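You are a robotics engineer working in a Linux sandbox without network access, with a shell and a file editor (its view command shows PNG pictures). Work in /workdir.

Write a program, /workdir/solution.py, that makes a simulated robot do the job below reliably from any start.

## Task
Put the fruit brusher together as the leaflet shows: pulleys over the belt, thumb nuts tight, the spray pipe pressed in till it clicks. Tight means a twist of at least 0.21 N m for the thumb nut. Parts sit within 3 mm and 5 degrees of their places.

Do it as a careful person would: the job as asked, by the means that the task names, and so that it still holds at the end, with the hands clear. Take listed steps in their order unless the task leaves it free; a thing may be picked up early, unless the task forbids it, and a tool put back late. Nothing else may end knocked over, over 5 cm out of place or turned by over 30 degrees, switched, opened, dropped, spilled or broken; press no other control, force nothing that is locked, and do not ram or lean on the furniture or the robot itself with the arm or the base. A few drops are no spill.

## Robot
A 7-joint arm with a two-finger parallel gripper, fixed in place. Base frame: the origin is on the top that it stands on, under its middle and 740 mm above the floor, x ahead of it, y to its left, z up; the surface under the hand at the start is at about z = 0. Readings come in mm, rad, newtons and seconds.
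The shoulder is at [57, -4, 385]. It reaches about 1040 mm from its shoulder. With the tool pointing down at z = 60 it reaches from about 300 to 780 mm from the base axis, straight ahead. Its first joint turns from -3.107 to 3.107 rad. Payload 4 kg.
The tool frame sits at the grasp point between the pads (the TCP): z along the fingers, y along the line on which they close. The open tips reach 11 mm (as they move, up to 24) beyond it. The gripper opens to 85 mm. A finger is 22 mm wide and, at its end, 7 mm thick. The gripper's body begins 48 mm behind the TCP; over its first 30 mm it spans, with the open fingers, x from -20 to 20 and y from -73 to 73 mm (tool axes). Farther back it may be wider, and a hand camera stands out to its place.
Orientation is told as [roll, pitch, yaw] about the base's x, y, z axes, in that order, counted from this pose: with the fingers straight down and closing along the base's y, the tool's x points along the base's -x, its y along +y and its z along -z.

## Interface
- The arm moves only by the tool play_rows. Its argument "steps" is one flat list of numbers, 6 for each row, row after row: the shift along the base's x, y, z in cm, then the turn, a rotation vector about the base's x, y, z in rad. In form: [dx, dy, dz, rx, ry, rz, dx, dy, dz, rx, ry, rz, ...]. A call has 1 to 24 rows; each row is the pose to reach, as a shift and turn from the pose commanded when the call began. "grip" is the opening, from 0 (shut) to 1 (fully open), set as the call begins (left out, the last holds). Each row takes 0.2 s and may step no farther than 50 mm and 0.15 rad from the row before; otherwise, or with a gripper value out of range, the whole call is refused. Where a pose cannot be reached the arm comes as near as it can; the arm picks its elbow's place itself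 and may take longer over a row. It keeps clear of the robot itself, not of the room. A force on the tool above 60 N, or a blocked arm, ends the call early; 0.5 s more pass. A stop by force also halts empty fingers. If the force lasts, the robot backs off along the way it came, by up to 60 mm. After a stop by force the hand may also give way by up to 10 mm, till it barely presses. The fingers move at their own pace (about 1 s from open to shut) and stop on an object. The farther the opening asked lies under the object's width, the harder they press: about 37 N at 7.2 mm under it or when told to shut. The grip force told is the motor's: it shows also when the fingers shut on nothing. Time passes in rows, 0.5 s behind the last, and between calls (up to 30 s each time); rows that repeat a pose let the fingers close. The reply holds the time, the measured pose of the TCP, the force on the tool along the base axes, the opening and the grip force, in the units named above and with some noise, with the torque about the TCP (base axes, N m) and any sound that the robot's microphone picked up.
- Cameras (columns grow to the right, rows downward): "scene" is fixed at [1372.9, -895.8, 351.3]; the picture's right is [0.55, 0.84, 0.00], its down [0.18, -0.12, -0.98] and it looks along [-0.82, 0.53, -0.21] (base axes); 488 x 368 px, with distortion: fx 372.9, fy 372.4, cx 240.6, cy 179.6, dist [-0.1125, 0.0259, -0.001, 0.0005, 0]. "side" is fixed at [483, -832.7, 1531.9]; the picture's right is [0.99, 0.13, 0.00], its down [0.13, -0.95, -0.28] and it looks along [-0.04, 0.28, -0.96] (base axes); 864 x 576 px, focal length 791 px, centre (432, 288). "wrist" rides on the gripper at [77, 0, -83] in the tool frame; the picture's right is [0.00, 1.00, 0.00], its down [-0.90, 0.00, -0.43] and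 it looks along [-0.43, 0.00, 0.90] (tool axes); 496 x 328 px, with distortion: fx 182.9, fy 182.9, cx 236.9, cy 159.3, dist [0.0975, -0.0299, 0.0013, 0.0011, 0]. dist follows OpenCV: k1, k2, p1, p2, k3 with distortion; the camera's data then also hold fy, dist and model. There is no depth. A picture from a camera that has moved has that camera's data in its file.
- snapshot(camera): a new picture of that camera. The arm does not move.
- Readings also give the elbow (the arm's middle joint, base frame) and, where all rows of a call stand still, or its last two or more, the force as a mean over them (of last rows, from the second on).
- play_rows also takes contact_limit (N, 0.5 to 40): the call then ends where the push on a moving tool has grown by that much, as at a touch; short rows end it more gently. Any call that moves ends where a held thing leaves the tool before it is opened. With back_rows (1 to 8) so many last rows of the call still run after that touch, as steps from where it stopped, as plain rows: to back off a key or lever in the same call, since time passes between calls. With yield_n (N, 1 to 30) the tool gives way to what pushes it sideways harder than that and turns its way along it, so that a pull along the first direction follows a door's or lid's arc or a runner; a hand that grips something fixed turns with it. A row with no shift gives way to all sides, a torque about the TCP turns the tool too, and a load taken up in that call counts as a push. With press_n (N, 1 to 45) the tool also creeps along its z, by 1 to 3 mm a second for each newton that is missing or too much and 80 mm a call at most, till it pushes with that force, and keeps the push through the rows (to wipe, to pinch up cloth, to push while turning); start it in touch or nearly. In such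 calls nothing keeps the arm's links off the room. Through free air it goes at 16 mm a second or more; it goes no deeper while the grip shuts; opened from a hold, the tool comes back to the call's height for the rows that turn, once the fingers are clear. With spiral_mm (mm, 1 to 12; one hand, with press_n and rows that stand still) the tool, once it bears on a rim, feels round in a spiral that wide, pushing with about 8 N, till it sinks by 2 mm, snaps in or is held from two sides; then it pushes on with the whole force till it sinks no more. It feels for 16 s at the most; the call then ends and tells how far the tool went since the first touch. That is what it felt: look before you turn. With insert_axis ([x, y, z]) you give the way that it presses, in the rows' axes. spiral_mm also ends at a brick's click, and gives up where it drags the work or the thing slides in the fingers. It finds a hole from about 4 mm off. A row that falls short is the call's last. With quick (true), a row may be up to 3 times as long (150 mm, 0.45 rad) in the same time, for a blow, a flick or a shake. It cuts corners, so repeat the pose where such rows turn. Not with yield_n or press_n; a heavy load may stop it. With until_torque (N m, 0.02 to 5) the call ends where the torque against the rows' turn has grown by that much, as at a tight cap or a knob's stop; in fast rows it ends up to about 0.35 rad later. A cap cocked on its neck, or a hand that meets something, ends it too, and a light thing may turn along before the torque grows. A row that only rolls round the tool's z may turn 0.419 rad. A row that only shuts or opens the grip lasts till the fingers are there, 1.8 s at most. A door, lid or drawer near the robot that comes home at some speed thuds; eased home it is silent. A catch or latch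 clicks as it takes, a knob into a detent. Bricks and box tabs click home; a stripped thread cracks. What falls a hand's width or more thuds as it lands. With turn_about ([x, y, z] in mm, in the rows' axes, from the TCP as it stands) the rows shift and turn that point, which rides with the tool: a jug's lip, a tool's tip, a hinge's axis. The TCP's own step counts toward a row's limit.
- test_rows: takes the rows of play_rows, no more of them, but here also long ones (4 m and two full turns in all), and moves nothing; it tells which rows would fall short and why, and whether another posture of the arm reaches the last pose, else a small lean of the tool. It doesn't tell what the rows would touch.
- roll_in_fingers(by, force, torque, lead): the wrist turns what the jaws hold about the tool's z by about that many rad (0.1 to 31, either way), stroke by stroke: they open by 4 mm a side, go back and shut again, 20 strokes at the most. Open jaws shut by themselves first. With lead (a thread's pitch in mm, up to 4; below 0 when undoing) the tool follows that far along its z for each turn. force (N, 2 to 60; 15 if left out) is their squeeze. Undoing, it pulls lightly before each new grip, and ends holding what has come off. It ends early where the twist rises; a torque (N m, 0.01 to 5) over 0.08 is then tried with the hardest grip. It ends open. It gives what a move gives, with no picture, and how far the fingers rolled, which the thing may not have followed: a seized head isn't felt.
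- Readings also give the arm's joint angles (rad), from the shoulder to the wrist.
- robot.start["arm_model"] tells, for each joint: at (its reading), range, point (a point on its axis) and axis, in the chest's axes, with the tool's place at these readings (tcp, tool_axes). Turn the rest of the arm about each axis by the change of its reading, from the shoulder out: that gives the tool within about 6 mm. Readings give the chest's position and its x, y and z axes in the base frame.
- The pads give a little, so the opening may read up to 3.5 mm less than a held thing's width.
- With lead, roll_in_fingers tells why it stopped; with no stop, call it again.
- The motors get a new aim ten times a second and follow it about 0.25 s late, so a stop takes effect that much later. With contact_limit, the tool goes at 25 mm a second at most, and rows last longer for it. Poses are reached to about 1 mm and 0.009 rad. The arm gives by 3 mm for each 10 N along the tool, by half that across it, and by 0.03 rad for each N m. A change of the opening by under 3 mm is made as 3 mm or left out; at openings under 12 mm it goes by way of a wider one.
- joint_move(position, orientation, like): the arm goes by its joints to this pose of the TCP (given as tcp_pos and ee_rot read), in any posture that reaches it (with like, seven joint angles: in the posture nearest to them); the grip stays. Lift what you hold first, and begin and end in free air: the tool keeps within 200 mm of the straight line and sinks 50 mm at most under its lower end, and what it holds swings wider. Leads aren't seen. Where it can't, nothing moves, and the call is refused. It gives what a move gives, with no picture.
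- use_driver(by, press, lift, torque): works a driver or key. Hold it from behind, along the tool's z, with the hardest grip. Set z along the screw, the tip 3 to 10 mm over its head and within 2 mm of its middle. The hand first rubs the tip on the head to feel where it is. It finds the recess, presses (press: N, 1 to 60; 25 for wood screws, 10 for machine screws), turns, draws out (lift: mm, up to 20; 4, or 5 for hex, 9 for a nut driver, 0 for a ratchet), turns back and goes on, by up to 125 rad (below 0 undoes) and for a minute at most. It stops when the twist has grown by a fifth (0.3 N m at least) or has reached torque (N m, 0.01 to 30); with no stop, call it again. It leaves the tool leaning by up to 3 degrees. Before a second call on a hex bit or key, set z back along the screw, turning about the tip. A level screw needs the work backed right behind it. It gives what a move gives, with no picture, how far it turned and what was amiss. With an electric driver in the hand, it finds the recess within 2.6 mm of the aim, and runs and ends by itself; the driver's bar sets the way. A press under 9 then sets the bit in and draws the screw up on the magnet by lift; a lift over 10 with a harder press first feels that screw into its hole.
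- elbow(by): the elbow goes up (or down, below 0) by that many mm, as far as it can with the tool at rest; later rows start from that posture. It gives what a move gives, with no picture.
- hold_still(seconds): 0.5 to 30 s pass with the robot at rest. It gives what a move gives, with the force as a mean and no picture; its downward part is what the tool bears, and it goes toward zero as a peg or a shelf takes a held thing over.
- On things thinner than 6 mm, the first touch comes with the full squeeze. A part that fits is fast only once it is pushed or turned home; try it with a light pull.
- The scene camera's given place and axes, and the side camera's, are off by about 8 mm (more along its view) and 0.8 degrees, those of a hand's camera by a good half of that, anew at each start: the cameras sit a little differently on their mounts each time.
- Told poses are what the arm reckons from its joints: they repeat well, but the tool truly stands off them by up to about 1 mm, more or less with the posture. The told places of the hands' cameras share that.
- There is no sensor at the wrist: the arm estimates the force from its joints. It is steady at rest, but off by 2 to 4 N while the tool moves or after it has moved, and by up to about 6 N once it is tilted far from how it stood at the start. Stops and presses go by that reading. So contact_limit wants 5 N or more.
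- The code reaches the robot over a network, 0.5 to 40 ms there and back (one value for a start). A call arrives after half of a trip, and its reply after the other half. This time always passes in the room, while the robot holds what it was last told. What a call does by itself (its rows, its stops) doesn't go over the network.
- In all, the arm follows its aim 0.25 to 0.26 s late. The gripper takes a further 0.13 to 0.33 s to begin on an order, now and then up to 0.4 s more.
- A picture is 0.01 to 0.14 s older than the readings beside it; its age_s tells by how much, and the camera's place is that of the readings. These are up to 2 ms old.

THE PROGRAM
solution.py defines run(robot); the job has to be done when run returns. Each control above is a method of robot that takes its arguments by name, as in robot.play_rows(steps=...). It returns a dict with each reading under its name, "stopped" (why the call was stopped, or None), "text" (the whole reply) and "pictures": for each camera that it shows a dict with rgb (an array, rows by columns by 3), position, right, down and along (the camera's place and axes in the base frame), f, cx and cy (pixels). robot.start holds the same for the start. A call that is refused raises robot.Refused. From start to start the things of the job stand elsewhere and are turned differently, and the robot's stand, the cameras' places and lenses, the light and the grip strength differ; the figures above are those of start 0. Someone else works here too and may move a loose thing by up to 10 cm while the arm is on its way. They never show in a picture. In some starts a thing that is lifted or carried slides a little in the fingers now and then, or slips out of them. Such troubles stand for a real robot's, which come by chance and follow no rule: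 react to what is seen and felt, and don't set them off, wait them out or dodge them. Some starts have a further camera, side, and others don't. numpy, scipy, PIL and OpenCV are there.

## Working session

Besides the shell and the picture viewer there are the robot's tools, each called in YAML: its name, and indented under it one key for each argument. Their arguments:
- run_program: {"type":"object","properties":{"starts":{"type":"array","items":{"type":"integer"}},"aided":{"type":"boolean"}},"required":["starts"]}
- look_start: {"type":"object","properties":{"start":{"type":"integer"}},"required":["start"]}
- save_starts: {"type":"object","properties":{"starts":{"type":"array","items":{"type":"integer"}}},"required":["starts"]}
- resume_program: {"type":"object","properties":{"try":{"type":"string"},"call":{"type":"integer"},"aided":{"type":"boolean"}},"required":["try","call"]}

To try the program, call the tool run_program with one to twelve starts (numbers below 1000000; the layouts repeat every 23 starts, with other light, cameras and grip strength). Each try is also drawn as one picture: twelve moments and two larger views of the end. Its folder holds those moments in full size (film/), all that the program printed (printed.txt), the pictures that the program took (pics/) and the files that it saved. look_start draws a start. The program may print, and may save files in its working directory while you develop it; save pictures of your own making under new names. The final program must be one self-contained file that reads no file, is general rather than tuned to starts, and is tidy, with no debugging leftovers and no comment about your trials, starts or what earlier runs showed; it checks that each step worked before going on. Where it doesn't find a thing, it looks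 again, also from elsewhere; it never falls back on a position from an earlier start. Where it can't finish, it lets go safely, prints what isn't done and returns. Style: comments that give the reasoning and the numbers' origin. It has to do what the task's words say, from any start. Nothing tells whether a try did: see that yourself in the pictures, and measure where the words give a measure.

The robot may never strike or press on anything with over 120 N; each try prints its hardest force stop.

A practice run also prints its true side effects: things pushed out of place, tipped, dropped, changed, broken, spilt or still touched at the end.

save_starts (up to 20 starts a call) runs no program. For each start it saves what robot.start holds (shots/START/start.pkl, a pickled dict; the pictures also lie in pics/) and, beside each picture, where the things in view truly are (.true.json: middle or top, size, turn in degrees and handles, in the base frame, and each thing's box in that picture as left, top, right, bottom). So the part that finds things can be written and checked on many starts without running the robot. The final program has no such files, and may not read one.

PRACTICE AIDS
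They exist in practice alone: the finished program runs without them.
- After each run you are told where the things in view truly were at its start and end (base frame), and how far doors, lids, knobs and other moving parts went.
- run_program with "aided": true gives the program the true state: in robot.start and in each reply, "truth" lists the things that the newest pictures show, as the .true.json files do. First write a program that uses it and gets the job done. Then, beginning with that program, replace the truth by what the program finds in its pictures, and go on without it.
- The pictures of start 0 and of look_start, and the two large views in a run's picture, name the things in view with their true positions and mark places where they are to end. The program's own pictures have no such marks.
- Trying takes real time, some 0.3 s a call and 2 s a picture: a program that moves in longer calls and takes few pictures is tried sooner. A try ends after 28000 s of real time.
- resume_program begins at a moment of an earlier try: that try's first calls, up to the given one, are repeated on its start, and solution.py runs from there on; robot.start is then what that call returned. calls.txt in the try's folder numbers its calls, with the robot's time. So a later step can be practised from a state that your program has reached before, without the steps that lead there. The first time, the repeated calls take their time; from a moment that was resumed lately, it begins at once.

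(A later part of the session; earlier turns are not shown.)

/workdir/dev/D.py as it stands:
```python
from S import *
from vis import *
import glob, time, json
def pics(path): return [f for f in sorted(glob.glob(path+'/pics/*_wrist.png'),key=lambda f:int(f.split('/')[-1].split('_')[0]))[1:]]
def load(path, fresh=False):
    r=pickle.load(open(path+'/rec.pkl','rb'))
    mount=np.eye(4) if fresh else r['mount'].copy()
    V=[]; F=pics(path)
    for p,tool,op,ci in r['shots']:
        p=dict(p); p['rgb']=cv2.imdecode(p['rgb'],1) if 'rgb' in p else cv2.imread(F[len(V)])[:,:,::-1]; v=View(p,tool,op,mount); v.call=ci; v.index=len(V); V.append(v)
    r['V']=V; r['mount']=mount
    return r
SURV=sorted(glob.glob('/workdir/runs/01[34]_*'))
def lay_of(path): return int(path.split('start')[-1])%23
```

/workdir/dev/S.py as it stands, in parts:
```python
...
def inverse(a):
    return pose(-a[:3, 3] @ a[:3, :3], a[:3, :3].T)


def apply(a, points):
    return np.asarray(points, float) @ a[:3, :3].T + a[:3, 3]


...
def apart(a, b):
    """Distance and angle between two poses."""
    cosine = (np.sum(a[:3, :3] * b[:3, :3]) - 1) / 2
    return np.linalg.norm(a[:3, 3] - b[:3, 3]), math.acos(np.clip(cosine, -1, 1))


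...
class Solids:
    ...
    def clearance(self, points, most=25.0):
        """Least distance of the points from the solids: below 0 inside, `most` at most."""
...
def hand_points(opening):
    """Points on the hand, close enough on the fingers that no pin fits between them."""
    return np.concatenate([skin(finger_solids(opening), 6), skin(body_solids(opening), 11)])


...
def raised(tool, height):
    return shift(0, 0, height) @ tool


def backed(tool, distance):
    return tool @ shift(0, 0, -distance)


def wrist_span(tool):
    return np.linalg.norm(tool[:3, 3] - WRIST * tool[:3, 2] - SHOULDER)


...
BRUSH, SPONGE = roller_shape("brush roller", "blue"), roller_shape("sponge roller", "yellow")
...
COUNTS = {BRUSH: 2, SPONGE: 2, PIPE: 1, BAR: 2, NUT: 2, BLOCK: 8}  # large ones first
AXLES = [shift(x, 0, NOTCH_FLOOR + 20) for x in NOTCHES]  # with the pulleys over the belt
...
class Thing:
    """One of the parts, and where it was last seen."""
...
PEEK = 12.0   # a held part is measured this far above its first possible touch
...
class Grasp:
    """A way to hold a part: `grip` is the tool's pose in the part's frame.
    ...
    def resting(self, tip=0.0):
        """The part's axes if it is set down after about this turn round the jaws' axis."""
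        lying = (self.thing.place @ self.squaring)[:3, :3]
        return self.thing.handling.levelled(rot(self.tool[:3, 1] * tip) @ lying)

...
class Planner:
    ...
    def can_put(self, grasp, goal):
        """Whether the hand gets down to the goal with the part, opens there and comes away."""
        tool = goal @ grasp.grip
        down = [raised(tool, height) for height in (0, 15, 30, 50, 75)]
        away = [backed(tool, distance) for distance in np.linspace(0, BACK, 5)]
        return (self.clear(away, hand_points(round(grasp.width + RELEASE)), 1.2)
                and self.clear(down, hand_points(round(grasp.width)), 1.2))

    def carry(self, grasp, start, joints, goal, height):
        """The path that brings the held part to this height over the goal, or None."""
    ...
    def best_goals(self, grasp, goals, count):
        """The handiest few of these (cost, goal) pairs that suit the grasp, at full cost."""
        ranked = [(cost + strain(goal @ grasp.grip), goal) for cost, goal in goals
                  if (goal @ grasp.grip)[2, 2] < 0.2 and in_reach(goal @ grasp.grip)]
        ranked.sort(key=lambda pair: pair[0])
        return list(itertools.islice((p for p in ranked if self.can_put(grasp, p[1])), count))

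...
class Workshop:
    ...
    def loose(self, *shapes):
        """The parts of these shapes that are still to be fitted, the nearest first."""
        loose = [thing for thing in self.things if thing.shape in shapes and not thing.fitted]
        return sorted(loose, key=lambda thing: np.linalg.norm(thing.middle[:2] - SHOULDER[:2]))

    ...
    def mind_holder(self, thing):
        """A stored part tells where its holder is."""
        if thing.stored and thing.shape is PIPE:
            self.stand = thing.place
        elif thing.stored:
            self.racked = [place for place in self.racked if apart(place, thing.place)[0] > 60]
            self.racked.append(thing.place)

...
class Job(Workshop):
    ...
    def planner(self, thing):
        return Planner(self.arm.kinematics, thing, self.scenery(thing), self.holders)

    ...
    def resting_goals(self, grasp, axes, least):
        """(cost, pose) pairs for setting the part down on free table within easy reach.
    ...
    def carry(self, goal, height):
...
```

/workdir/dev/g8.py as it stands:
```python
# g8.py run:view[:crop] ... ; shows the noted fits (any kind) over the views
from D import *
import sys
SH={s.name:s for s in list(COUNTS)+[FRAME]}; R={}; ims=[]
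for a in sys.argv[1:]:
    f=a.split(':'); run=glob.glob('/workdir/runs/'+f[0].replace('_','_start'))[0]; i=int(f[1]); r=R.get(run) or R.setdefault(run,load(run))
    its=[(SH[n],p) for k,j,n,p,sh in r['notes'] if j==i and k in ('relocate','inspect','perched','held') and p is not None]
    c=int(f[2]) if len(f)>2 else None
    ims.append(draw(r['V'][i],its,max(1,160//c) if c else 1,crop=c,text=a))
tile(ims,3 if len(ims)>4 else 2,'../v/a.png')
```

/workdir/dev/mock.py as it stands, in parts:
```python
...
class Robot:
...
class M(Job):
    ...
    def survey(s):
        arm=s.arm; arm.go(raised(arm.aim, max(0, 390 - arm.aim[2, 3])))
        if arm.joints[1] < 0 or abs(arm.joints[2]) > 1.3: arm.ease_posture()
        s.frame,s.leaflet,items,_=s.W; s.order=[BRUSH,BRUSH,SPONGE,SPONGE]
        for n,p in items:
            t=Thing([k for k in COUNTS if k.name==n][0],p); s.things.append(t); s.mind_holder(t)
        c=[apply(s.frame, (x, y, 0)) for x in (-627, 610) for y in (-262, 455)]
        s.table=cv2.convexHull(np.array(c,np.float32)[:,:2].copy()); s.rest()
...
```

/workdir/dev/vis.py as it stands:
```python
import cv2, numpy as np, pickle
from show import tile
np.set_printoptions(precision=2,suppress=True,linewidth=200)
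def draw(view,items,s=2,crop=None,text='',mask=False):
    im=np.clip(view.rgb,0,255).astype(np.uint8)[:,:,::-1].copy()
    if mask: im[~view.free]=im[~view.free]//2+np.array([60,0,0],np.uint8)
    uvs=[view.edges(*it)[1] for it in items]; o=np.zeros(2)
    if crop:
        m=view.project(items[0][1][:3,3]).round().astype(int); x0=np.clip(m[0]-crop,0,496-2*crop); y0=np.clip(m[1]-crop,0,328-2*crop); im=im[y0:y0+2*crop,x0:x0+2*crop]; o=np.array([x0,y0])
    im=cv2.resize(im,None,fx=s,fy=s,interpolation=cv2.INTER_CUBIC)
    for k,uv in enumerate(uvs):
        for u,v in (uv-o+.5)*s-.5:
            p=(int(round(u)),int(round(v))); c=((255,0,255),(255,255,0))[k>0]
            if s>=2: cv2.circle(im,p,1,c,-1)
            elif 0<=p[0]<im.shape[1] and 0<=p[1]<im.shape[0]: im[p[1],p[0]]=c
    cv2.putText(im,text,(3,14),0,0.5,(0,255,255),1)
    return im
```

View /workdir/v/a.png

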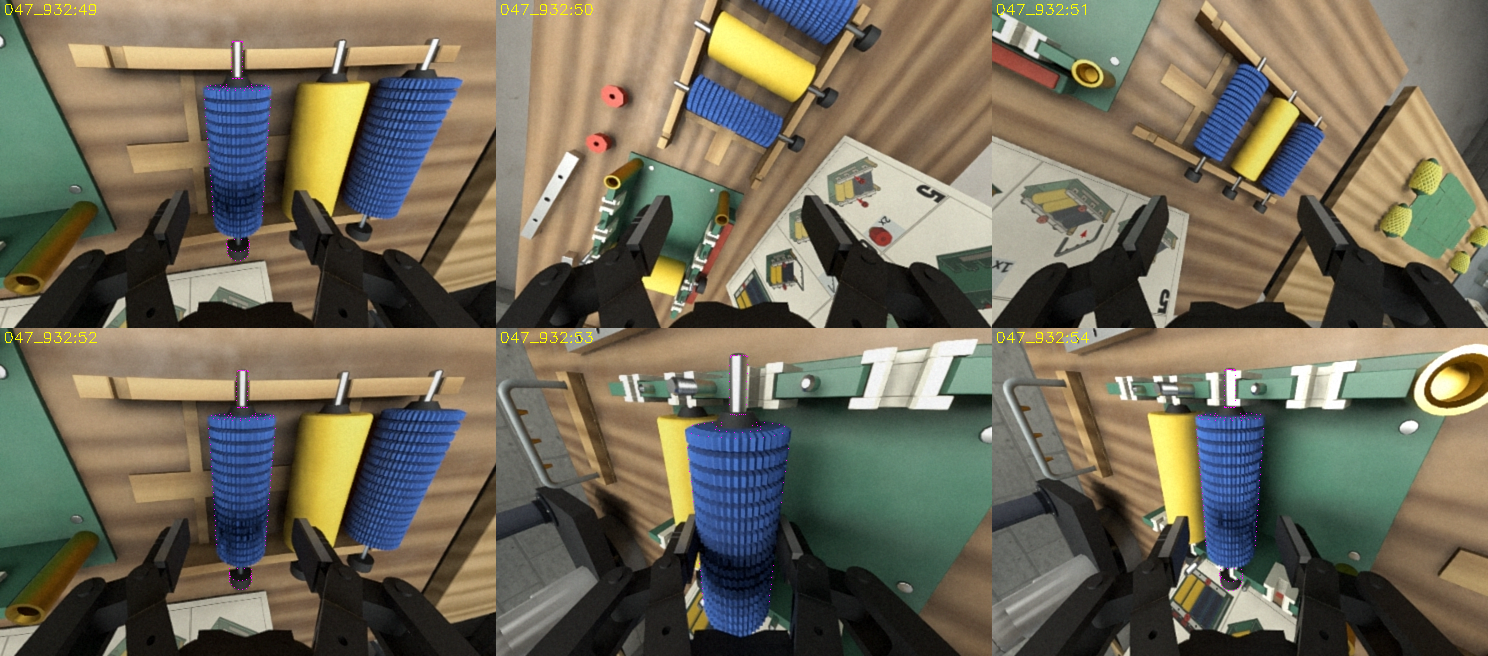

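```bash
cd /workdir/dev; python - <<'EOF'
from D import *
np.set_printoptions(precision=1,suppress=True,linewidth=200)
r=load('/workdir/runs/047_start932')
for c in r['calls']:
    if 346<=c['c']<=358 or 479<=c['c']<=487:
        print(c['c'],round(c['t'],1),c['o'],'goal',c['goal'][:3,3],'tool',c['tool'][:3,3],'z',c['tool'][:3,2].round(2)*100,'y',c['tool'][:3,1].round(2)*100,c['w'],c['f'],(c['why'] or '')[:60])
EOF
python g8.py 047_932:80 047_932:81 047_932:84 047_942:50 047_942:51 047_942:49; grep -h "press\|snap" ../runs/047_*/log.txt ../runs/043_*/log.txt | cut -c1-100 | awk '{printf "%s ", ($4=="press")? $5 : "SNAP\n"}' | sort | uniq -c
```

```text
347 950.4 {} goal [568.2 361.8 196.5] tool [568.3 361.3 197. ] z [ 33. -26. -91.] y [94. -0. 34.] 12.1 [0.4, -0.9, 1.7] 
348 953.1 {'contact_limit': 12} goal [568.2 361.8 168. ] tool [569.1 361.7 171. ] z [ 33. -26. -91.] y [94.  0. 34.] 12.1 [0.4, -0.9, 7.4] 
349 954.4 {'press_n': 15, 'insert_axis': [0, 0, -1]} goal [568.2 361.8 168. ] tool [569.1 362.5 170.7] z [ 34. -26. -90.] y [94.  0. 35.] 12.1 [-1.1, -1.9, 14.3] 
350 955.3 {'contact_limit': 0.5} goal [568.2 361.8 166. ] tool [569.1 361.9 170.9] z [ 34. -26. -90.] y [94.  0. 35.] 12.1 [1.2, -0.6, 1.3] stopped in row 2: the force on the tool changed by as much a
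351 956.6 {'press_n': 21, 'insert_axis': [0, 0, -1]} goal [569.1 361.9 170.9] tool [571.6 362.4 170.2] z [ 35. -26. -90.] y [93.  0. 36.] 12.1 [-0.7, -4.8, 19.3] 
352 957.6 {'contact_limit': 0.5} goal [569.1 361.9 168.9] tool [571.9 362.3 170.5] z [ 35. -26. -90.] y [93.  0. 36.] 12.1 [-0.5, -1.3, 1.6] stopped in row 2: the force on the tool changed by as much a
353 959.0 {'press_n': 27, 'insert_axis': [0, 0, -1]} goal [571.9 362.3 170.5] tool [574.6 362.4 169.8] z [ 36. -26. -90.] y [93. -0. 37.] 12.1 [-3.5, -7.3, 24.8] 
354 959.8 {'contact_limit': 0.5} goal [571.9 362.3 168.5] tool [574.2 362.6 170.2] z [ 36. -26. -90.] y [93.  0. 37.] 12.1 [-0.8, -1.0, 3.6] stopped in row 2: the force on the tool changed by as much a
355 961.1 {'press_n': 33, 'insert_axis': [0, 0, -1]} goal [574.2 362.6 170.2] tool [575.3 362.3 169.4] z [ 37. -26. -89.] y [92. -0. 39.] 12.1 [-9.7, -7.6, 30.8] 
356 962.1 {'contact_limit': 0.5} goal [574.2 362.6 168.2] tool [574.3 362.6 169.7] z [ 37. -26. -89.] y [93.  0. 38.] 12.1 [-3.3, -1.2, 1.7] stopped in row 2: the force on the tool changed by as much a
357 963.2 {'grip': 0.23647058823529413} goal [574.3 362.6 169.7] tool [574.5 362.  168.9] z [ 36. -26. -90.] y [93.  0. 37.] 20.3 [-0.1, 0.2, 1.2] 
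358 965.0 {} goal [554.1 377.1 218.8] tool [554.  376.5 218.5] z [ 36. -26. -90.] y [93.  0. 37.] 20.3 [0.1, -1.3, 1.3] 
480 1144.3 {} goal [568.2 362.2 196.1] tool [567.9 362.5 196.2] z [ 33. -27. -90.] y [94.  0. 35.] 12.1 [-0.2, -1.3, 1.3] 
481 1147.0 {'contact_limit': 12} goal [568.2 362.2 167.6] tool [568.9 362.7 171.8] z [ 33. -27. -90.] y [94.  0. 35.] 12.1 [0.5, -0.5, 6.9] 
482 1148.3 {'press_n': 15, 'insert_axis': [0, 0, -1]} goal [568.2 362.2 167.6] tool [569.8 363.8 171.1] z [ 34. -27. -90.] y [94.  0. 35.] 12.1 [-0.1, -2.2, 13.1] 
483 1149.1 {'contact_limit': 0.5} goal [568.2 362.2 165.6] tool [569.5 362.7 171.6] z [ 34. -27. -90.] y [94.  0. 35.] 12.1 [0.4, -1.4, 2.9] stopped in row 1: the force on the tool changed by as much a
484 1150.4 {'press_n': 21, 'insert_axis': [0, 0, -1]} goal [569.5 362.7 171.6] tool [570.2 362.7 170.5] z [ 34. -27. -90.] y [93. -0. 36.] 12.1 [-3.6, -5.3, 18.8] 
485 1151.0 {'contact_limit': 0.5} goal [569.5 362.7 169.6] tool [568.7 362.3 170.4] z [ 35. -27. -90.] y [93. -0. 36.] 12.1 [-2.7, -3.4, 2.5] stopped in row 1: the force on the tool changed by as much a
486 1152.1 {'grip': 0.23647058823529413} goal [568.7 362.3 170.4] tool [567.9 362.  170.3] z [ 34. -26. -90.] y [94. -0. 35.] 20.3 [-0.4, -0.6, 2.1] 
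487 1153.8 {} goal [549.7 377.  219.9] tool [549.3 377.2 219.8] z [ 34. -26. -90.] y [94. -0. 35.] 20.3 [-0.8, -1.5, -1.5] 
      2  15 15 21 SNAP
      2  15 15 SNAP
      6  15 SNAP
      4  21 15 21 SNAP
      2  21 SNAP
      1  27 
      1  27 15 21 27 33 15 21 27 33 15 21 27 33 15 SNAP
      1  27 15 21 SNAP
      2  27 15 SNAP
      2  27 SNAP
      1 SNAP
```

View /workdir/v/a.png

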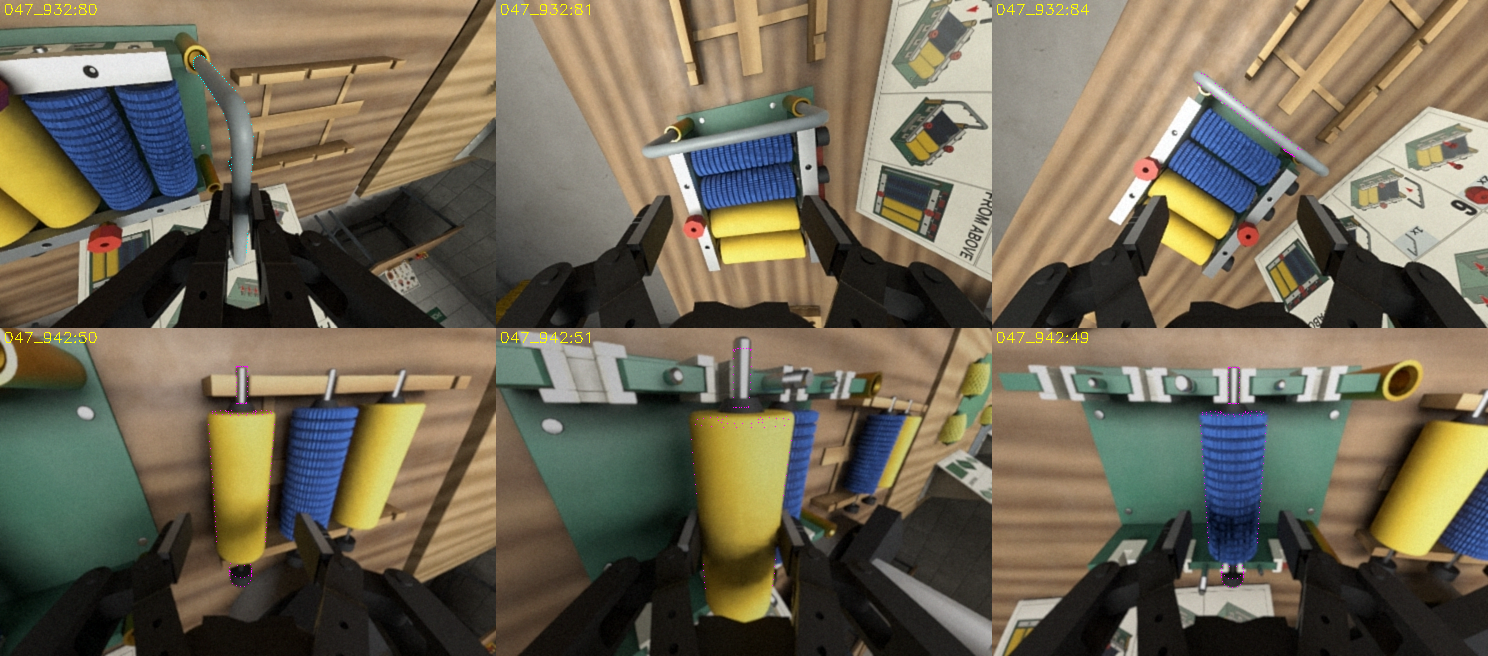

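```bash
cd /workdir/dev; cat > m7.py <<'EOF'
from mock import *
from D import load
W=pickle.load(open('worlds.pkl','rb')); SH={s.name:s for s in COUNTS}
r=load('/workdir/runs/047_start942'); path=[k for k in W if int(k.split('start')[-1])%23==942%23][0]
j=M(Robot(W[path][3])); j.W=W[path]; j.survey(); j.frame=r['frame']; j.table=r['table']; j.things=[]; j.racked=[]
for n,p in r['world']: j.mind_holder(Thing(SH[n],p))
for n,p,f in r['things']:
    t=Thing(SH[n],p); t.fitted=f; j.things.append(t)
thing=min(j.loose(SPONGE),key=lambda t:apart(t.place,j.frame)[0])
v=r['V'][51]; c=[c for c in r['calls'] if c['c']<=185][-1]
j.robot.q=j.arm.joints=c['q']; j.robot.aim=j.arm.aim=j.arm.tool=c['tool']; j.robot.w=j.arm.width=52; j.robot.hold=52
held,slid=[p for k,i,n,p,s in r['notes'] if i==51 and k in('held','slid')]
for name,place in (('held',held),('slid',slid)):
    thing.place=place; g=Grasp(thing,v.tool,place,52,0,True); P=j.planner(thing)
    goal=min((j.frame@AXLES[2]@w for w in thing.handling.twins),key=lambda w:apart(w,held)[1]); tool=goal@g.grip
    print(name,(inverse(j.frame)@tool)[:3].round(2),P.can_put(g,goal))
    print([round(P.others.clearance(apply(raised(tool,h),hand_points(52))),1) for h in (0,15,30,50,75)],[round(P.others.clearance(apply(backed(tool,h),hand_points(60))),1) for h in np.linspace(0,55,5)],[round(wrist_span(raised(tool,h))) for h in (0,15,30,50,75)],[round(wrist_span(backed(tool,h))) for h in np.linspace(0,55,5)])
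goals=j.resting_goals(g,g.resting(),0); print(len(goals)); best=P.best_goals(g,goals,10); print(len(best))
for cst,gl in best: print(round(cst,1),apply(inverse(j.frame),gl[:3,3]).round(),P.carry(g,j.arm.aim,j.arm.joints,gl,PEEK) is not None)
print(P.others.clearance(apply(j.arm.aim,g.load.all)), wrist_span(j.arm.aim), j.arm.joints)
EOF
python m7.py
```

```text
held [[ 0.   -0.82 -0.57 35.86]
 [-1.   -0.   -0.    0.29]
 [ 0.    0.57 -0.82 75.37]] True
[np.float64(2.6), np.float64(11.6), np.float64(23.4), 25.0, 25.0] [np.float64(2.4), np.float64(15.5), 25.0, 25.0, 25.0] [541, 540, 539, 538, 538] [541, 547, 553, 560, 566]
slid [[ 0.02 -0.82 -0.57 35.25]
 [-1.   -0.   -0.04  4.35]
 [ 0.03  0.57 -0.82 74.3 ]] False
[np.float64(1.3), np.float64(10.0), np.float64(21.9), 25.0, 25.0] [np.float64(1.0), np.float64(14.1), 25.0, 25.0, 25.0] [534, 533, 532, 531, 531] [534, 540, 546, 553, 559]
223
0
4.794396974770201 538.6935891371832 [ 0.7   1.11  0.69  1.53 -0.29  1.19 -0.78]
```

```bash
cd /workdir; wc -l src/*; cat src/h_job.py
```

```text
   203 src/a_geometry.py
   247 src/b_arm.py
   240 src/c_camera.py
   331 src/d_shapes.py
   325 src/e_finding.py
   299 src/f_planning.py
   266 src/g_workshop.py
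   610 src/h_job.py
  2521 total


# ------------------------------------------------------------------------------ the job

PITCH = 1.25   # of the studs' M8 thread
TIGHT = 0.4    # 0.21 is asked for; the wrist's estimate of a twist is only good to about 0.15
FASTENED = (NUT, PIPE)
STANDING = (BLOCK, NUT, PIPE)  # what can fall over and be stood up; the pipe's legs end flat
FEEL = 3.0     # the last mm down to the table are felt for, not planned: a finger may land first
MOST_MOVES = 5  # off the frame, two quarter turns to right it, nearer, and one to spare
NO_PLAN = 100  # the cost of a part that has to be fetched first: more than that of any grasp


class Hold:
    """The poses that a held part may have in one view, and how well the view bears them out.

    Flat pads fix a part but for a slide along them and a turn about the jaws' axis.
    The pipe can also swivel about its crossbar.
    """

    def __init__(self, view, grasp):
        self.view, self.shape = view, grasp.thing.shape
        self.expected = view.tool @ inverse(grasp.grip)
        self.count = max(len(view.edges(self.shape, self.expected)[0]), 25)
        self.pads = view.tool @ shift(0, 0, finger_tip(grasp.width) - 8)
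        self.roll, self.swivels, self.slips = 0.003, [0], [self.slid]
        if self.shape is PIPE:
            # A swivel takes the least force, so it comes first where a slide would look the same.
            self.slips = [self.swivelled, self.slid]
            self.roll, self.swivels = 0.02, np.arange(-9, 10, 1.5)
            bar, jaws = self.expected[:3, 1], self.pads[:3, 1]
            self.pads[:3, :3] = orthonormal(np.column_stack([bar, jaws, np.cross(bar, jaws)]))

    def merit(self, place):
        """How well the edges bear a pose out, less a price for the slip that it needs.

        A pose that hides most of the part behind the fingers must not win by its few edges.
        """
        match = Match(self.view, self.shape, place, None, 1.5)
        distance, angle = apart(place @ inverse(self.expected) @ self.pads, self.pads)
        price = 0.1 * ((distance / 12) ** 2 + (angle / (20 * DEG)) ** 2)
        return match.merit / max(match.count, self.count) - price

    def turned(self, angle, swivel):
        about_pads = turn(Y, angle * DEG) @ turn(X, swivel * DEG)
        return self.pads @ about_pads @ inverse(self.pads) @ self.expected

    def refined(self, place, sigma):
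        return fit([self.view], self.shape, place, sigma, about=self.pads)[0]

    def in_place(self, swivel=0):
        return self.refined(self.turned(0, swivel), (0.8, 0.8, 0.6, self.roll, 0.01, 0.004))

    def swivelled(self):
        return max(map(self.in_place, self.swivels), key=self.merit)

    def slid(self):
        """The best pose after a slide of up to 9 mm and a turn of up to 24 degrees."""
        found = []
        for middle, span in ((0, 4), (0, 9), (-16, 9), (16, 9)):
            starts = [self.turned(middle + angle, swivel)
                      for angle in range(-8, 9, 2) for swivel in self.swivels]
            start = search([self.view], self.shape, starts, span, plane=self.pads[:3, [0, 2]].T)
            found.append(self.refined(start, (3, 0.8, 3, 2 * self.roll, 0.05, 0.004)))
        return max(found, key=self.merit)


class Job(Workshop):
    """Fits the parts, one after the other."""

    def __init__(self, robot):
        super().__init__(robot)
        self.held = None   # the grasp, while a part is in the fingers
        self.lost = []     # the shapes that have to be looked for
        self.misses = []   # tool poses at which a grip has failed
        self.detour = []   # the places that the pipe's stand has been slid away from
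        self.doubts = []   # what was done, but could not be confirmed
        self.fast = False  # whether the last part taken was then screwed tight or clicked in

    def planner(self, thing):
        return Planner(self.arm.kinematics, thing, self.scenery(thing), self.holders)

    def lose(self, thing):
        self.forget(thing)
        self.lost.append(thing.shape)
        self.held = None

    # Choosing

    def untried(self, thing):
        return [grasp for grasp in grasps(thing)
                if not any(within(grasp.tool, miss, 8, 10 * DEG) for miss in self.misses)]

    def plan_fit(self, thing, seats, steepest):
        """A grasp, the path to it, the goal, and the one of these (shape, seat) pairs it is for."""
        handling = thing.handling
        own = [seat for shape, seat in seats if shape is thing.shape]
        goals = [(0, raised(self.frame @ seat @ twin, handling.drop))
                 for seat in own for twin in handling.twins]
        fitting = [grasp for grasp in self.untried(thing)
                   if grasp.fitting and grasp.slant < steepest]
        if thing.perched:  # a tilted part is best taken with the hand tilted alike
            fitting.sort(key=lambda grasp: grasp.cost + (grasp.slant / 0.5) ** 2)
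        plan = self.planner(thing).plan(self.arm.aim, self.arm.joints, fitting, lambda _: goals,
                                        handling.entry - handling.drop + PEEK)
        return plan and (*plan, min(own, key=lambda seat: apart(self.frame @ seat, plan[2])[0]))

    def plan_fetch(self, thing, candidates):
        """The same for a move to a better place to take it from, which has no seat.

        A part that has fallen over is stood up on the way, if any grasp allows of that.
        """
        plan_for = functools.partial(self.planner(thing).plan, self.arm.aim, self.arm.joints)
        toppled = thing.shape in STANDING + (BAR,) and thing.place[2, 2] < 0.7
        righting = [grasp for grasp in candidates if toppled and grasp.righted() is not None]
        plan = (plan_for(righting, lambda g: self.resting_goals(g, g.righted(), 0), PEEK)
                or plan_for(candidates, lambda g: self.resting_goals(g, g.resting(), 50), PEEK))
        return plan and (*plan, None)

    def choose(self, seats):
        """The next move, or None.  The nearest parts go first, which clears the way to the rest.

        A part that cannot be taken the way it has to go in is first set down in a better place;
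        so is one that has fallen onto other things, as it is hard to tell there which way is up.
        Only the pipe leaves no doubt about that.
        """
        loose = self.loose(*(shape for shape, _ in seats))
        plans = itertools.chain(
            (self.plan_fit(thing, seats, thing.handling.steepest) for thing in loose
             if not thing.perched or thing.shape is PIPE),
            (self.plan_fetch(thing, self.untried(thing)) for thing in loose
             if thing.moves < MOST_MOVES and not (thing.shape is PIPE and thing.stored)),
            (self.plan_fit(thing, seats, math.pi) for thing in loose))
        return next(filter(None, plans), None)

    def choose_neighbour(self, shapes):
        """A move that takes a loose part of another shape away from one of these, or None."""
        plans = (self.plan_fetch(other, self.untried(other))
                 for thing in self.loose(*shapes) for other in self.loose(*COUNTS)
                 if other.shape not in shapes and other.shape is not PIPE and other.moves < 2
                 and np.linalg.norm(other.middle - thing.middle) < 130)
        return next(filter(None, plans), None)

    def resting_goals(self, grasp, axes, least):
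        """(cost, pose) pairs for setting the part down on free table within easy reach.

        It lies with these axes but for a turn about the vertical, at `least` this far away.
        """
        thing, shape = grasp.thing, grasp.thing.shape
        others = Solids(self.scenery(thing) + self.holders)
        here = polar(pose(thing.middle, DOWN))[0]
        # To right a part the hand has to lean every way, which it can only do nearer in.
        far = 480 if shape in STANDING and axes[2, 2] < 0.7 else 660
        goals = []
        for x, y in itertools.product(range(-450, 451, 30), range(-240, 181, 30)):
            spot = apply(self.frame, (x, y, 0))
            bearing, radius = polar(pose(spot, DOWN))[:2]
            distance = np.linalg.norm((spot - thing.middle)[:2])
            rim = inset(self.table, [spot])
            # An upright hand reaches the table from 240 to 730 out.
            if (distance < least or not 330 < radius < 710 or rim < 45
                    or others.clearance(np.array([spot + 3 * Z, spot + 60 * Z]), 60) < 40):
                continue
            # Should the part fall over, it must still be on the table.
            cost = distance / 400 + max(0, radius - far) / 40 + max(0, 50 + shape.size - rim) / 20
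            for swivel in np.arange(-90, 91, 30) * DEG:
                goal = pose(spot, rot(Z * (bearing - here + swivel)) @ axes) @ pose(-shape.middle)
                goal = raised(goal, FEEL - apply(goal, shape.points)[:, 2].min())
                room = others.clearance(apply(goal, shape.points[::3]), 45)
                if room > 22 and inset(self.table, apply(goal, shape.points[[0, -1]])) > 15:
                    goals.append((cost + (45 - room) / 12, goal))
        return goals

    # Taking and setting down

    def take(self, grasp, path):
        """Go to the part, look at it again from close by, and grip it."""
        arm, thing = self.arm, grasp.thing
        arm.grip(grasp.opening)
        arm.follow(path)
        planned = thing.place
        # A part is unlikely to have left its holder, and one view may show few of its edges.
        if not self.relocate(thing, [self.look()], 10, POSSIBLE if thing.stored else LIKELY):
            self.lose(thing)
            raise Setback(f"a {thing.shape.name} is not where it was")
        if not within(planned, thing.place, 5, 6 * DEG):
            raise Setback(f"a {thing.shape.name} lies otherwise than planned")
        arm.go(backed(grasp.tool, BACK - 15))
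        touched = arm.feel(straight(arm.aim, grasp.tool, 5), 12)
        if not touched:
            arm.grip(0)
        # The pads give by up to 3.5; a part gripped askew may stay on its corners.
        if touched or not -3.6 < arm.width - grasp.width < (16 if grasp.askew else 3.5):
            self.misses.append(grasp.tool)
            self.lose(thing)
            arm.grip(grasp.opening)
            arm.go(backed(grasp.tool, BACK), 20)
            raise Setback(f"the fingers missed a {thing.shape.name}")
        grasp.close()
        self.held, self.fast = grasp, False

    def lift(self):
        """Lift the held part.  If it is caught, it goes back the way it came and is let go."""
        arm, thing = self.arm, self.held.thing
        corners = [arm.aim] + self.held.lift
        way = corners[:1] + [tool for a, b in zip(corners, corners[1:])
                             for tool in straight(a, b, 5)]
        if arm.feel(way[1:], 20):
            reached = np.argmin([apart(tool, arm.tool)[0] for tool in way])
            arm.feel(way[reached::-1], 20)
            self.misses.append(way[0])
            self.let_go()
            self.lose(thing)
            raise Setback(f"a {thing.shape.name} is caught")

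    def carry(self, goal, height):
        grasp = self.held
        path = self.planner(grasp.thing).carry(grasp, self.arm.aim, self.arm.joints, goal, height)
        if path is None:
            raise NoWay(f"there is no way to carry a {grasp.thing.shape.name}")
        self.arm.follow(path)
        if self.arm.width < grasp.width - 5:
            raise Dropped(f"a {grasp.thing.shape.name} has slipped out")

    def let_go(self):
        """Open the fingers a little, and back off along them."""
        arm, grasp = self.arm, self.held
        grasp.thing.place = arm.tool @ inverse(grasp.grip)
        self.held = None
        arm.grip(max(arm.width, grasp.width) + RELEASE)
        arm.follow([backed(arm.aim, distance) for distance in (8, 16, 25, 40, BACK)])

    def set_down(self, goal):
        """Lower the held part till the table bears it, let go, and see how it lies."""
        arm, grasp, thing = self.arm, self.held, self.held.thing
        self.carry(goal, PEEK)
        seen = self.follow_slip(self.look())
        # Where the hand has room for that, it makes up for a slip.
        if self.planner(thing).can_put(grasp, goal):
            arm.go(raised(goal @ inverse(seen) @ arm.tool, PEEK), 10)
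        arm.feel(straight(arm.aim, raised(arm.aim, -PEEK - FEEL - 3), 2), 7)
        self.let_go()
        thing.place = raised(goal, -FEEL)
        thing.perched = thing.shape is PIPE and goal[2, 2] > 0.9  # upright, but not in its stand
        if not self.relocate(thing, [self.look()], 14):
            self.lose(thing)

    # Making room

    def make_room(self, shapes):
        """Slide the pipe's stand aside, if that is what keeps the hand from a part."""
        for pipe, thing in itertools.product(self.loose(PIPE), self.loose(*shapes)):
            if thing is pipe or not pipe.stored or thing.moves >= MOST_MOVES or self.detour[2:]:
                continue
            home = pipe.place
            with self.stand_at(pipe, raised(home, -1000)):  # out of everything's way
                others = Solids(self.scenery() + self.holders)
                takeable = filter(self.planner(thing).can_take, self.untried(thing))
                wanted = list(itertools.islice(takeable, 12))
                if not self.plan_fetch(thing, wanted):
                    continue
            hands = [np.concatenate([apply(tool, hand_points(grasp.opening)) for tool in
                                     (grasp.tool, grasp.lift[-1], backed(grasp.tool, BACK + 30))])
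                     for grasp in wanted]
            for place in itertools.islice(stand_places(home, others, self.table), 200):
                there = Solids(moved(place, PIPE.room + PIPE_STAND))
                freed = [grasp for grasp, hand in zip(wanted, hands) if there.clearance(hand) > 15]
                with self.stand_at(pipe, place):
                    helps = freed and self.plan_fetch(thing, freed)
                plan = helps and self.planner(pipe).plan_slide(self.arm.aim, self.arm.joints, place)
                if plan:
                    self.detour.append(home)
                    self.slide(*plan, place)
                    return True
        return False

    @contextlib.contextmanager
    def stand_at(self, pipe, place):
        """Suppose for a while that the pipe and its stand are at this place."""
        home, pipe.place, self.stand = pipe.place, place, place
        try:
            yield
        finally:
            pipe.place = self.stand = home

    def slide(self, grasp, path, goal):
        """Slide the stand by the pipe that is in it.  That takes 3 N, so 10 N are a touch."""
        pipe = grasp.thing
        note("slide", pipe.place, goal)
< truncated lines 300-302 >
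...(place @ grasp.grip, 1)
                           for place in straight(pipe.place, pipe.twin(goal), 5, 0.04)], 10)
        finally:
            self.let_go()
        if not self.relocate(pipe, [self.look()], 10):
            self.lose(pipe)

    def slide_back(self):
        """Take the stand back by one leg of its detour.  True once it is home."""
        if not self.detour:
            return True
        for pipe in self.loose(PIPE):
            goal = pipe.twin(self.detour[-1])
            if pipe.is_at(goal, 8, 5 * DEG):
                self.detour.pop()
                return not self.detour
            plan = self.planner(pipe).plan_slide(self.arm.aim, self.arm.joints, goal)
            if plan is None:
                self.rest()
                raise NoWay("there is no way to slide the pipe's stand back")
            self.slide(*plan, goal)
        return False

    # Putting in

    def follow_slip(self, view, suspect=False):
        """The held part's pose in this view.  If it has slid in the fingers, the grasp follows."""
        grasp = self.held
        # A brush's rings can pass for its end, so the case for a slip has to be a clearer one.
        margin = 0.02 if suspect else 0.15 if grasp.thing.shape is BRUSH else 0.07
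        hold = Hold(view, grasp)
        seen = hold.in_place()
        for slip in hold.slips:
            other = slip()
            note("held", grasp, hold.expected, seen, hold.merit(seen), other, hold.merit(other), view, hold.merit(other) > hold.merit(seen) + margin, True)
            if hold.merit(other) > hold.merit(seen) + margin:
                seen, grasp.grip = other, inverse(other) @ view.tool
        return seen

    def frame_in(self, view, thing, place):
        """The frame's pose as this view has it, best near a part that is at this place."""
        others = Solids(self.parts(thing) + moved(place, thing.shape.room))
        frame, share = fit([view], FRAME, self.frame, (1.5, 1.5, 1.5, 0.004, 0.004, 0.005), others,
                           about=pose(place[:3, 3], self.frame[:3, :3]))
        note("frame", frame, share, view, others, self.frame)
        return frame if share > LIKELY else self.frame

    def measure(self, goal, suspect):
        """The tool's pose that brings the held part to the goal, from one picture of both.

        What errs in the camera's pose errs alike for the part and the frame, and drops out.
        """
        view = self.look()
        seen = self.follow_slip(view, suspect)
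        frame = self.frame_in(view, self.held.thing, seen)
        return frame @ inverse(self.frame) @ goal @ inverse(seen) @ view.tool

    def insert(self, goal):
        """Lower the held part to its goal; where it catches, feel round, then measure anew."""
        arm, thing = self.arm, self.held.thing
        entry = thing.handling.entry - thing.handling.drop
        self.carry(goal, entry + PEEK)
        for attempt in range(3):
            put = self.measure(goal, attempt > 0)
            if not within(raised(put, entry + PEEK), arm.aim, 4, 3 * DEG):
                # After a slip the hand needs another pose, and another look from there.
                if not self.planner(thing).can_put(self.held, goal):
                    raise Setback(f"a {thing.shape.name} has slid too far in the fingers")
                arm.go(raised(put, entry + PEEK), 10)
                put = self.measure(goal, attempt > 0)
            arm.go(raised(put, entry + 5), 10)
            # Short rows where it may catch; the last 1.5 mm make sure that it is down.
            heights = [*np.arange(entry + 3, entry - 4, -2), *np.arange(entry - 7, 2, -4), 1, -1.5]
            arm.feel([raised(put, height) for height in heights], 12)
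            note("insert", thing, attempt, arm.tool[:3, 3] - put[:3, 3], arm.reply)
            # The pipe's catches hold it up by a few mm till it is pressed.
            highest = put[2, 3] + (7 if thing.shape is PIPE else 3)
            if arm.tool[2, 3] > highest:
                arm.press(12, spiral_mm=3.5)
                note("spiral", thing, attempt, arm.tool[:3, 3] - put[:3, 3], arm.reply)
            # Legs that are in the sockets meet a stop there; beside them they would go on down.
            if thing.shape is PIPE and arm.tool[2, 3] < highest:
                arm.press(15)
                note("press", 15, arm.tool[:3, 3] - put[:3, 3], arm.reply["wrist_force"])
            if put[2, 3] - 9 < arm.tool[2, 3] < highest:
                return put
            # The search may have tilted the part, so it is set straight on the way up.
            arm.go(raised(put, entry + PEEK), 5)
        raise Setback(f"a {thing.shape.name} does not go in")

    def sits(self, thing, seat, view):
        """Whether the view shows the part within the task's 3 mm and 5 degrees of its seat."""
        shape, others = thing.shape, Solids(self.scenery(thing))
        seat = self.frame_in(view, thing, self.frame @ seat) @ seat
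        if shape is NUT:  # it may have come to rest at any turn
            turned = [seat @ turn(Z, angle * DEG) for angle in range(0, 45, 3)]
            seat = pose(seat[:3, 3], search([view], shape, turned, 2, others)[:3, :3])
        place, share = fit([view], shape, seat, (1, 1, 2, 0.02, 0.02, 0.02), others)
        note("inspect", thing, seat, place, share, view, others)
        return share > LIKELY and within(place, seat, 3, 5 * DEG)

    def confirm(self, thing, seat):
        """Look at a part that was let go in its seat, from other sides too if need be."""
        views = itertools.chain([self.look()], (
            view for twist in (0, 90, -90)
            for view in self.look_at(thing.middle, 200, twist=twist * DEG, outward=25 * DEG)))
        return any(self.sits(thing, seat, view) for view in views)

    def screw(self, put):
        """Turn the held nut down its stud.  True if it came to a stop at the torque asked for."""
        arm, grasp = self.arm, self.held
        self.held = None
        # The wrist has to turn about the stud's own axis, whatever the grip was like.
        nut = put @ inverse(grasp.grip)
        upright_hand = pose(apply(nut, (0, 0, 9 + finger_tip(grasp.width))),
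                            rot(Z * yaw_of(arm.aim[:3, :3] @ DOWN)) @ DOWN)
        if not within(upright_hand, put, 1.5, 1.5 * DEG):
            arm.grip(grasp.width + 2 * RELEASE)
            arm.go(upright_hand, 5)
        # Six turns take it down; twice that is allowed for a thread that is slow to take.
        tight = any(arm.roll(25, lead=PITCH, torque=TIGHT) for _ in range(3))
        note("screw", arm.tool, arm.reply)
        note("twist", self, grasp)
        arm.grip(grasp.width + 2 * RELEASE)
        arm.go(backed(arm.aim, BACK), 15)
        return tight

    def click(self):
        """Press the held pipe in, harder and harder.  True if it clicked in and stayed in."""
        arm = self.arm
        # At about 30 N the pipe begins to slide in the fingers.
        for force in (21, 27, 33):
            if "snap" not in arm.heard:
                arm.press(force)
                note("press", force, arm.tool[:3, 3], arm.reply["wrist_force"])
        self.let_go()
        return arm.heard.rfind("snap") > arm.heard.rfind("pop")

    def put_in(self, goal, seat):
        """Put the held part into its seat, make it fast if it needs that, and check it."""
        thing, shape = self.held.thing, self.held.thing.shape
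        self.arm.heard = ""
        put = self.insert(goal)
        if shape in FASTENED:
            self.fast = self.screw(put) if shape is NUT else self.click()
        else:
            self.let_go()
        thing.place = self.frame @ seat
        slack = shape in FASTENED and not self.fast
        if slack or not self.confirm(thing, seat):
            # If it turns up it is fitted anew; if it doesn't, it can only be in the seat.
            self.forget(thing)
            self.hunt(shape)
            if not self.missing(shape):
                raise Setback(f"a {shape.name} does not sit right")
            self.things.append(thing)
            self.doubts.append(f"a {shape.name} was not {'made fast' if slack else 'seen to sit'}")
        thing.fitted = True

    def fit_one(self, seats):
        """Make one move toward filling one of these (shape, seat) pairs.  Gives it once filled."""
        shapes = {shape for shape, _ in seats}
        # A part that was lost may have turned up in its seat.  There a nut has any turn.
        for shape, seat in seats:
            for thing in self.loose(shape) if self.fast or shape not in FASTENED else []:
                if thing.is_at(self.frame @ seat, 3, 25 * DEG):
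                    thing.fitted = True
                    return [seat]
        plan = self.choose(seats)
        if plan is None:
            self.rest()
            plan = self.choose(seats)
        if plan is None and self.make_room(shapes):
            return None
        plan = plan or self.choose_neighbour(shapes)
        if plan is None:
            self.misses = []
            self.things = [thing for thing in self.things if thing not in self.loose(*shapes)]
            self.lost += shapes
            raise NoWay(f"no {seats[0][0].name} can be found and reached")
        grasp, path, goal, seat = plan
        note("plan", grasp, goal, seat, self.arm)
        self.take(grasp, path)
        self.lift()
        if seat is None:
            grasp.thing.moves += 1
            self.set_down(goal)
            return None
        self.put_in(goal, seat)
        return [seat]

    # Going on after a setback

    def persist(self, step):
        """Call the step till it gives a result, with a new look after each setback."""
        setbacks, dead_ends, trouble = 0, 0, "it takes too many moves"
        for _ in range(25):
            try:
                while self.lost:
                    self.hunt(self.lost.pop())
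                # The arm's own choice of elbow drifts, and winds the third joint up.
                if abs(self.arm.joints[2]) > 1.0:
                    self.rest()
                result = step()
                if result:
                    return result
            except Setback as setback:
                note("setback", setback, self.arm)
                setbacks, dead_ends = setbacks + 1, dead_ends + isinstance(setback, NoWay)
                trouble = str(setback)
                self.recover(setback)
                if setbacks == 12 or dead_ends == 4:
                    break
                if setbacks % 4 == 0:  # something may be there that isn't known
                    self.things = [thing for thing in self.things if thing.fitted]
                    self.lost = list(COUNTS)
        raise GiveUp(trouble)

    def recover(self, setback):
        """Count a fallen part as lost, or put a held one down."""
        arm, grasp = self.arm, self.held
        if grasp is None:
            return
        thing, goals = grasp.thing, None
        while self.held is not None:
            thing.place = arm.tool @ inverse(grasp.grip)
            if isinstance(setback, Dropped) or arm.width < grasp.width - 5:
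                self.lose(thing)
                return
            if goals is None:
                goals = self.resting_goals(grasp, grasp.resting(), 0)
                goals = self.planner(thing).best_goals(grasp, goals, 10)
            if not goals:
                raise GiveUp(f"a {thing.shape.name} could not be put down")
            try:
                self.set_down(goals.pop(0)[1])
            except Setback as again:
                setback = again

    # The leaflet's steps

    def fit_all(self, shape):
        seats = SEATS[shape]
        while seats:
            done, = self.persist(lambda: self.fit_one([(shape, seat) for seat in seats]))
            seats = [seat for seat in seats if seat is not done]
        self.persist(self.slide_back)

    def axle_options(self, filled):
        """For each seat that a roller may go to next, the cost of the handiest order from there.

        The fingers need one side of a roller free, so the row grows outward from its first.
        In the rack, too, a neighbour can be in the way, so each order is planned through.
        """
        options = {}
        for k in {min(filled) - 1, max(filled) + 1} & {0, 1, 2, 3} if filled else range(4):
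            plans = (self.plan_fit(thing, [(thing.shape, AXLES[k])], math.pi)
                     for thing in self.loose(self.order[k]))
            plan = next(filter(None, plans), None)
            options[k] = NO_PLAN * (4 - len(filled))
            if plan is not None:
                grasp, _, goal, _ = plan
                thing, home = grasp.thing, grasp.thing.place
                thing.place, thing.fitted = goal, True
                rest = min(self.axle_options(filled + [k]).values(), default=0)
                thing.place, thing.fitted = home, False
                options[k] = grasp.cost + strain(goal @ grasp.grip) + rest
        return options

    def next_axles(self, filled):
        """The best (shape, seat) pair; all that are next, if no roller can go in directly."""
        options = self.axle_options(filled)
        return [(self.order[k], AXLES[k]) for k in options if options[k] == min(options.values())]

    def fit_rollers(self):
        filled = []
        while len(filled) < 4:
            done, = self.persist(lambda: self.fit_one(self.next_axles(filled)))
            filled += [k for k, seat in enumerate(AXLES) if seat is done]
        self.persist(self.slide_back)

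    def assemble(self):
        self.survey()
        self.fit_all(BLOCK)
        self.fit_rollers()
        for shape in (BAR, NUT, PIPE):
            self.fit_all(shape)

    def leave(self):
        """Let go of what is held only where something bears it, tidy up, and clear the hand."""
        arm = self.arm
        if self.held is not None:
            with contextlib.suppress(Setback):
                arm.feel(straight(arm.aim, raised(arm.aim, -arm.aim[2, 3]), 5), 8)
            with contextlib.suppress(Setback):
                self.let_go()
        with contextlib.suppress(GiveUp):
            self.persist(self.slide_back)
        if self.frame is not None:
            self.rest()

    def report(self):
        left = [f"{shape.name} ({count - done} of {count})" for shape, count in COUNTS.items()
                for done in [sum(thing.shape is shape and thing.fitted for thing in self.things)]
                if done < count]
        lines = ["Not fitted: " + ", ".join(left)] * bool(left)
        lines += ["Not done: the pipe's stand is not back in its place"] * bool(self.detour)
        lines += ["Unsure: " + doubt for doubt in self.doubts]
        return "\n".join(lines) or "The fruit brusher is put together."


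def run(robot):
    job = Job(robot)
    try:
        job.assemble()
    except (GiveUp, Setback, robot.Refused) as trouble:
        print(f"Stopped: {trouble}")
    job.leave()
    print(job.report())
```

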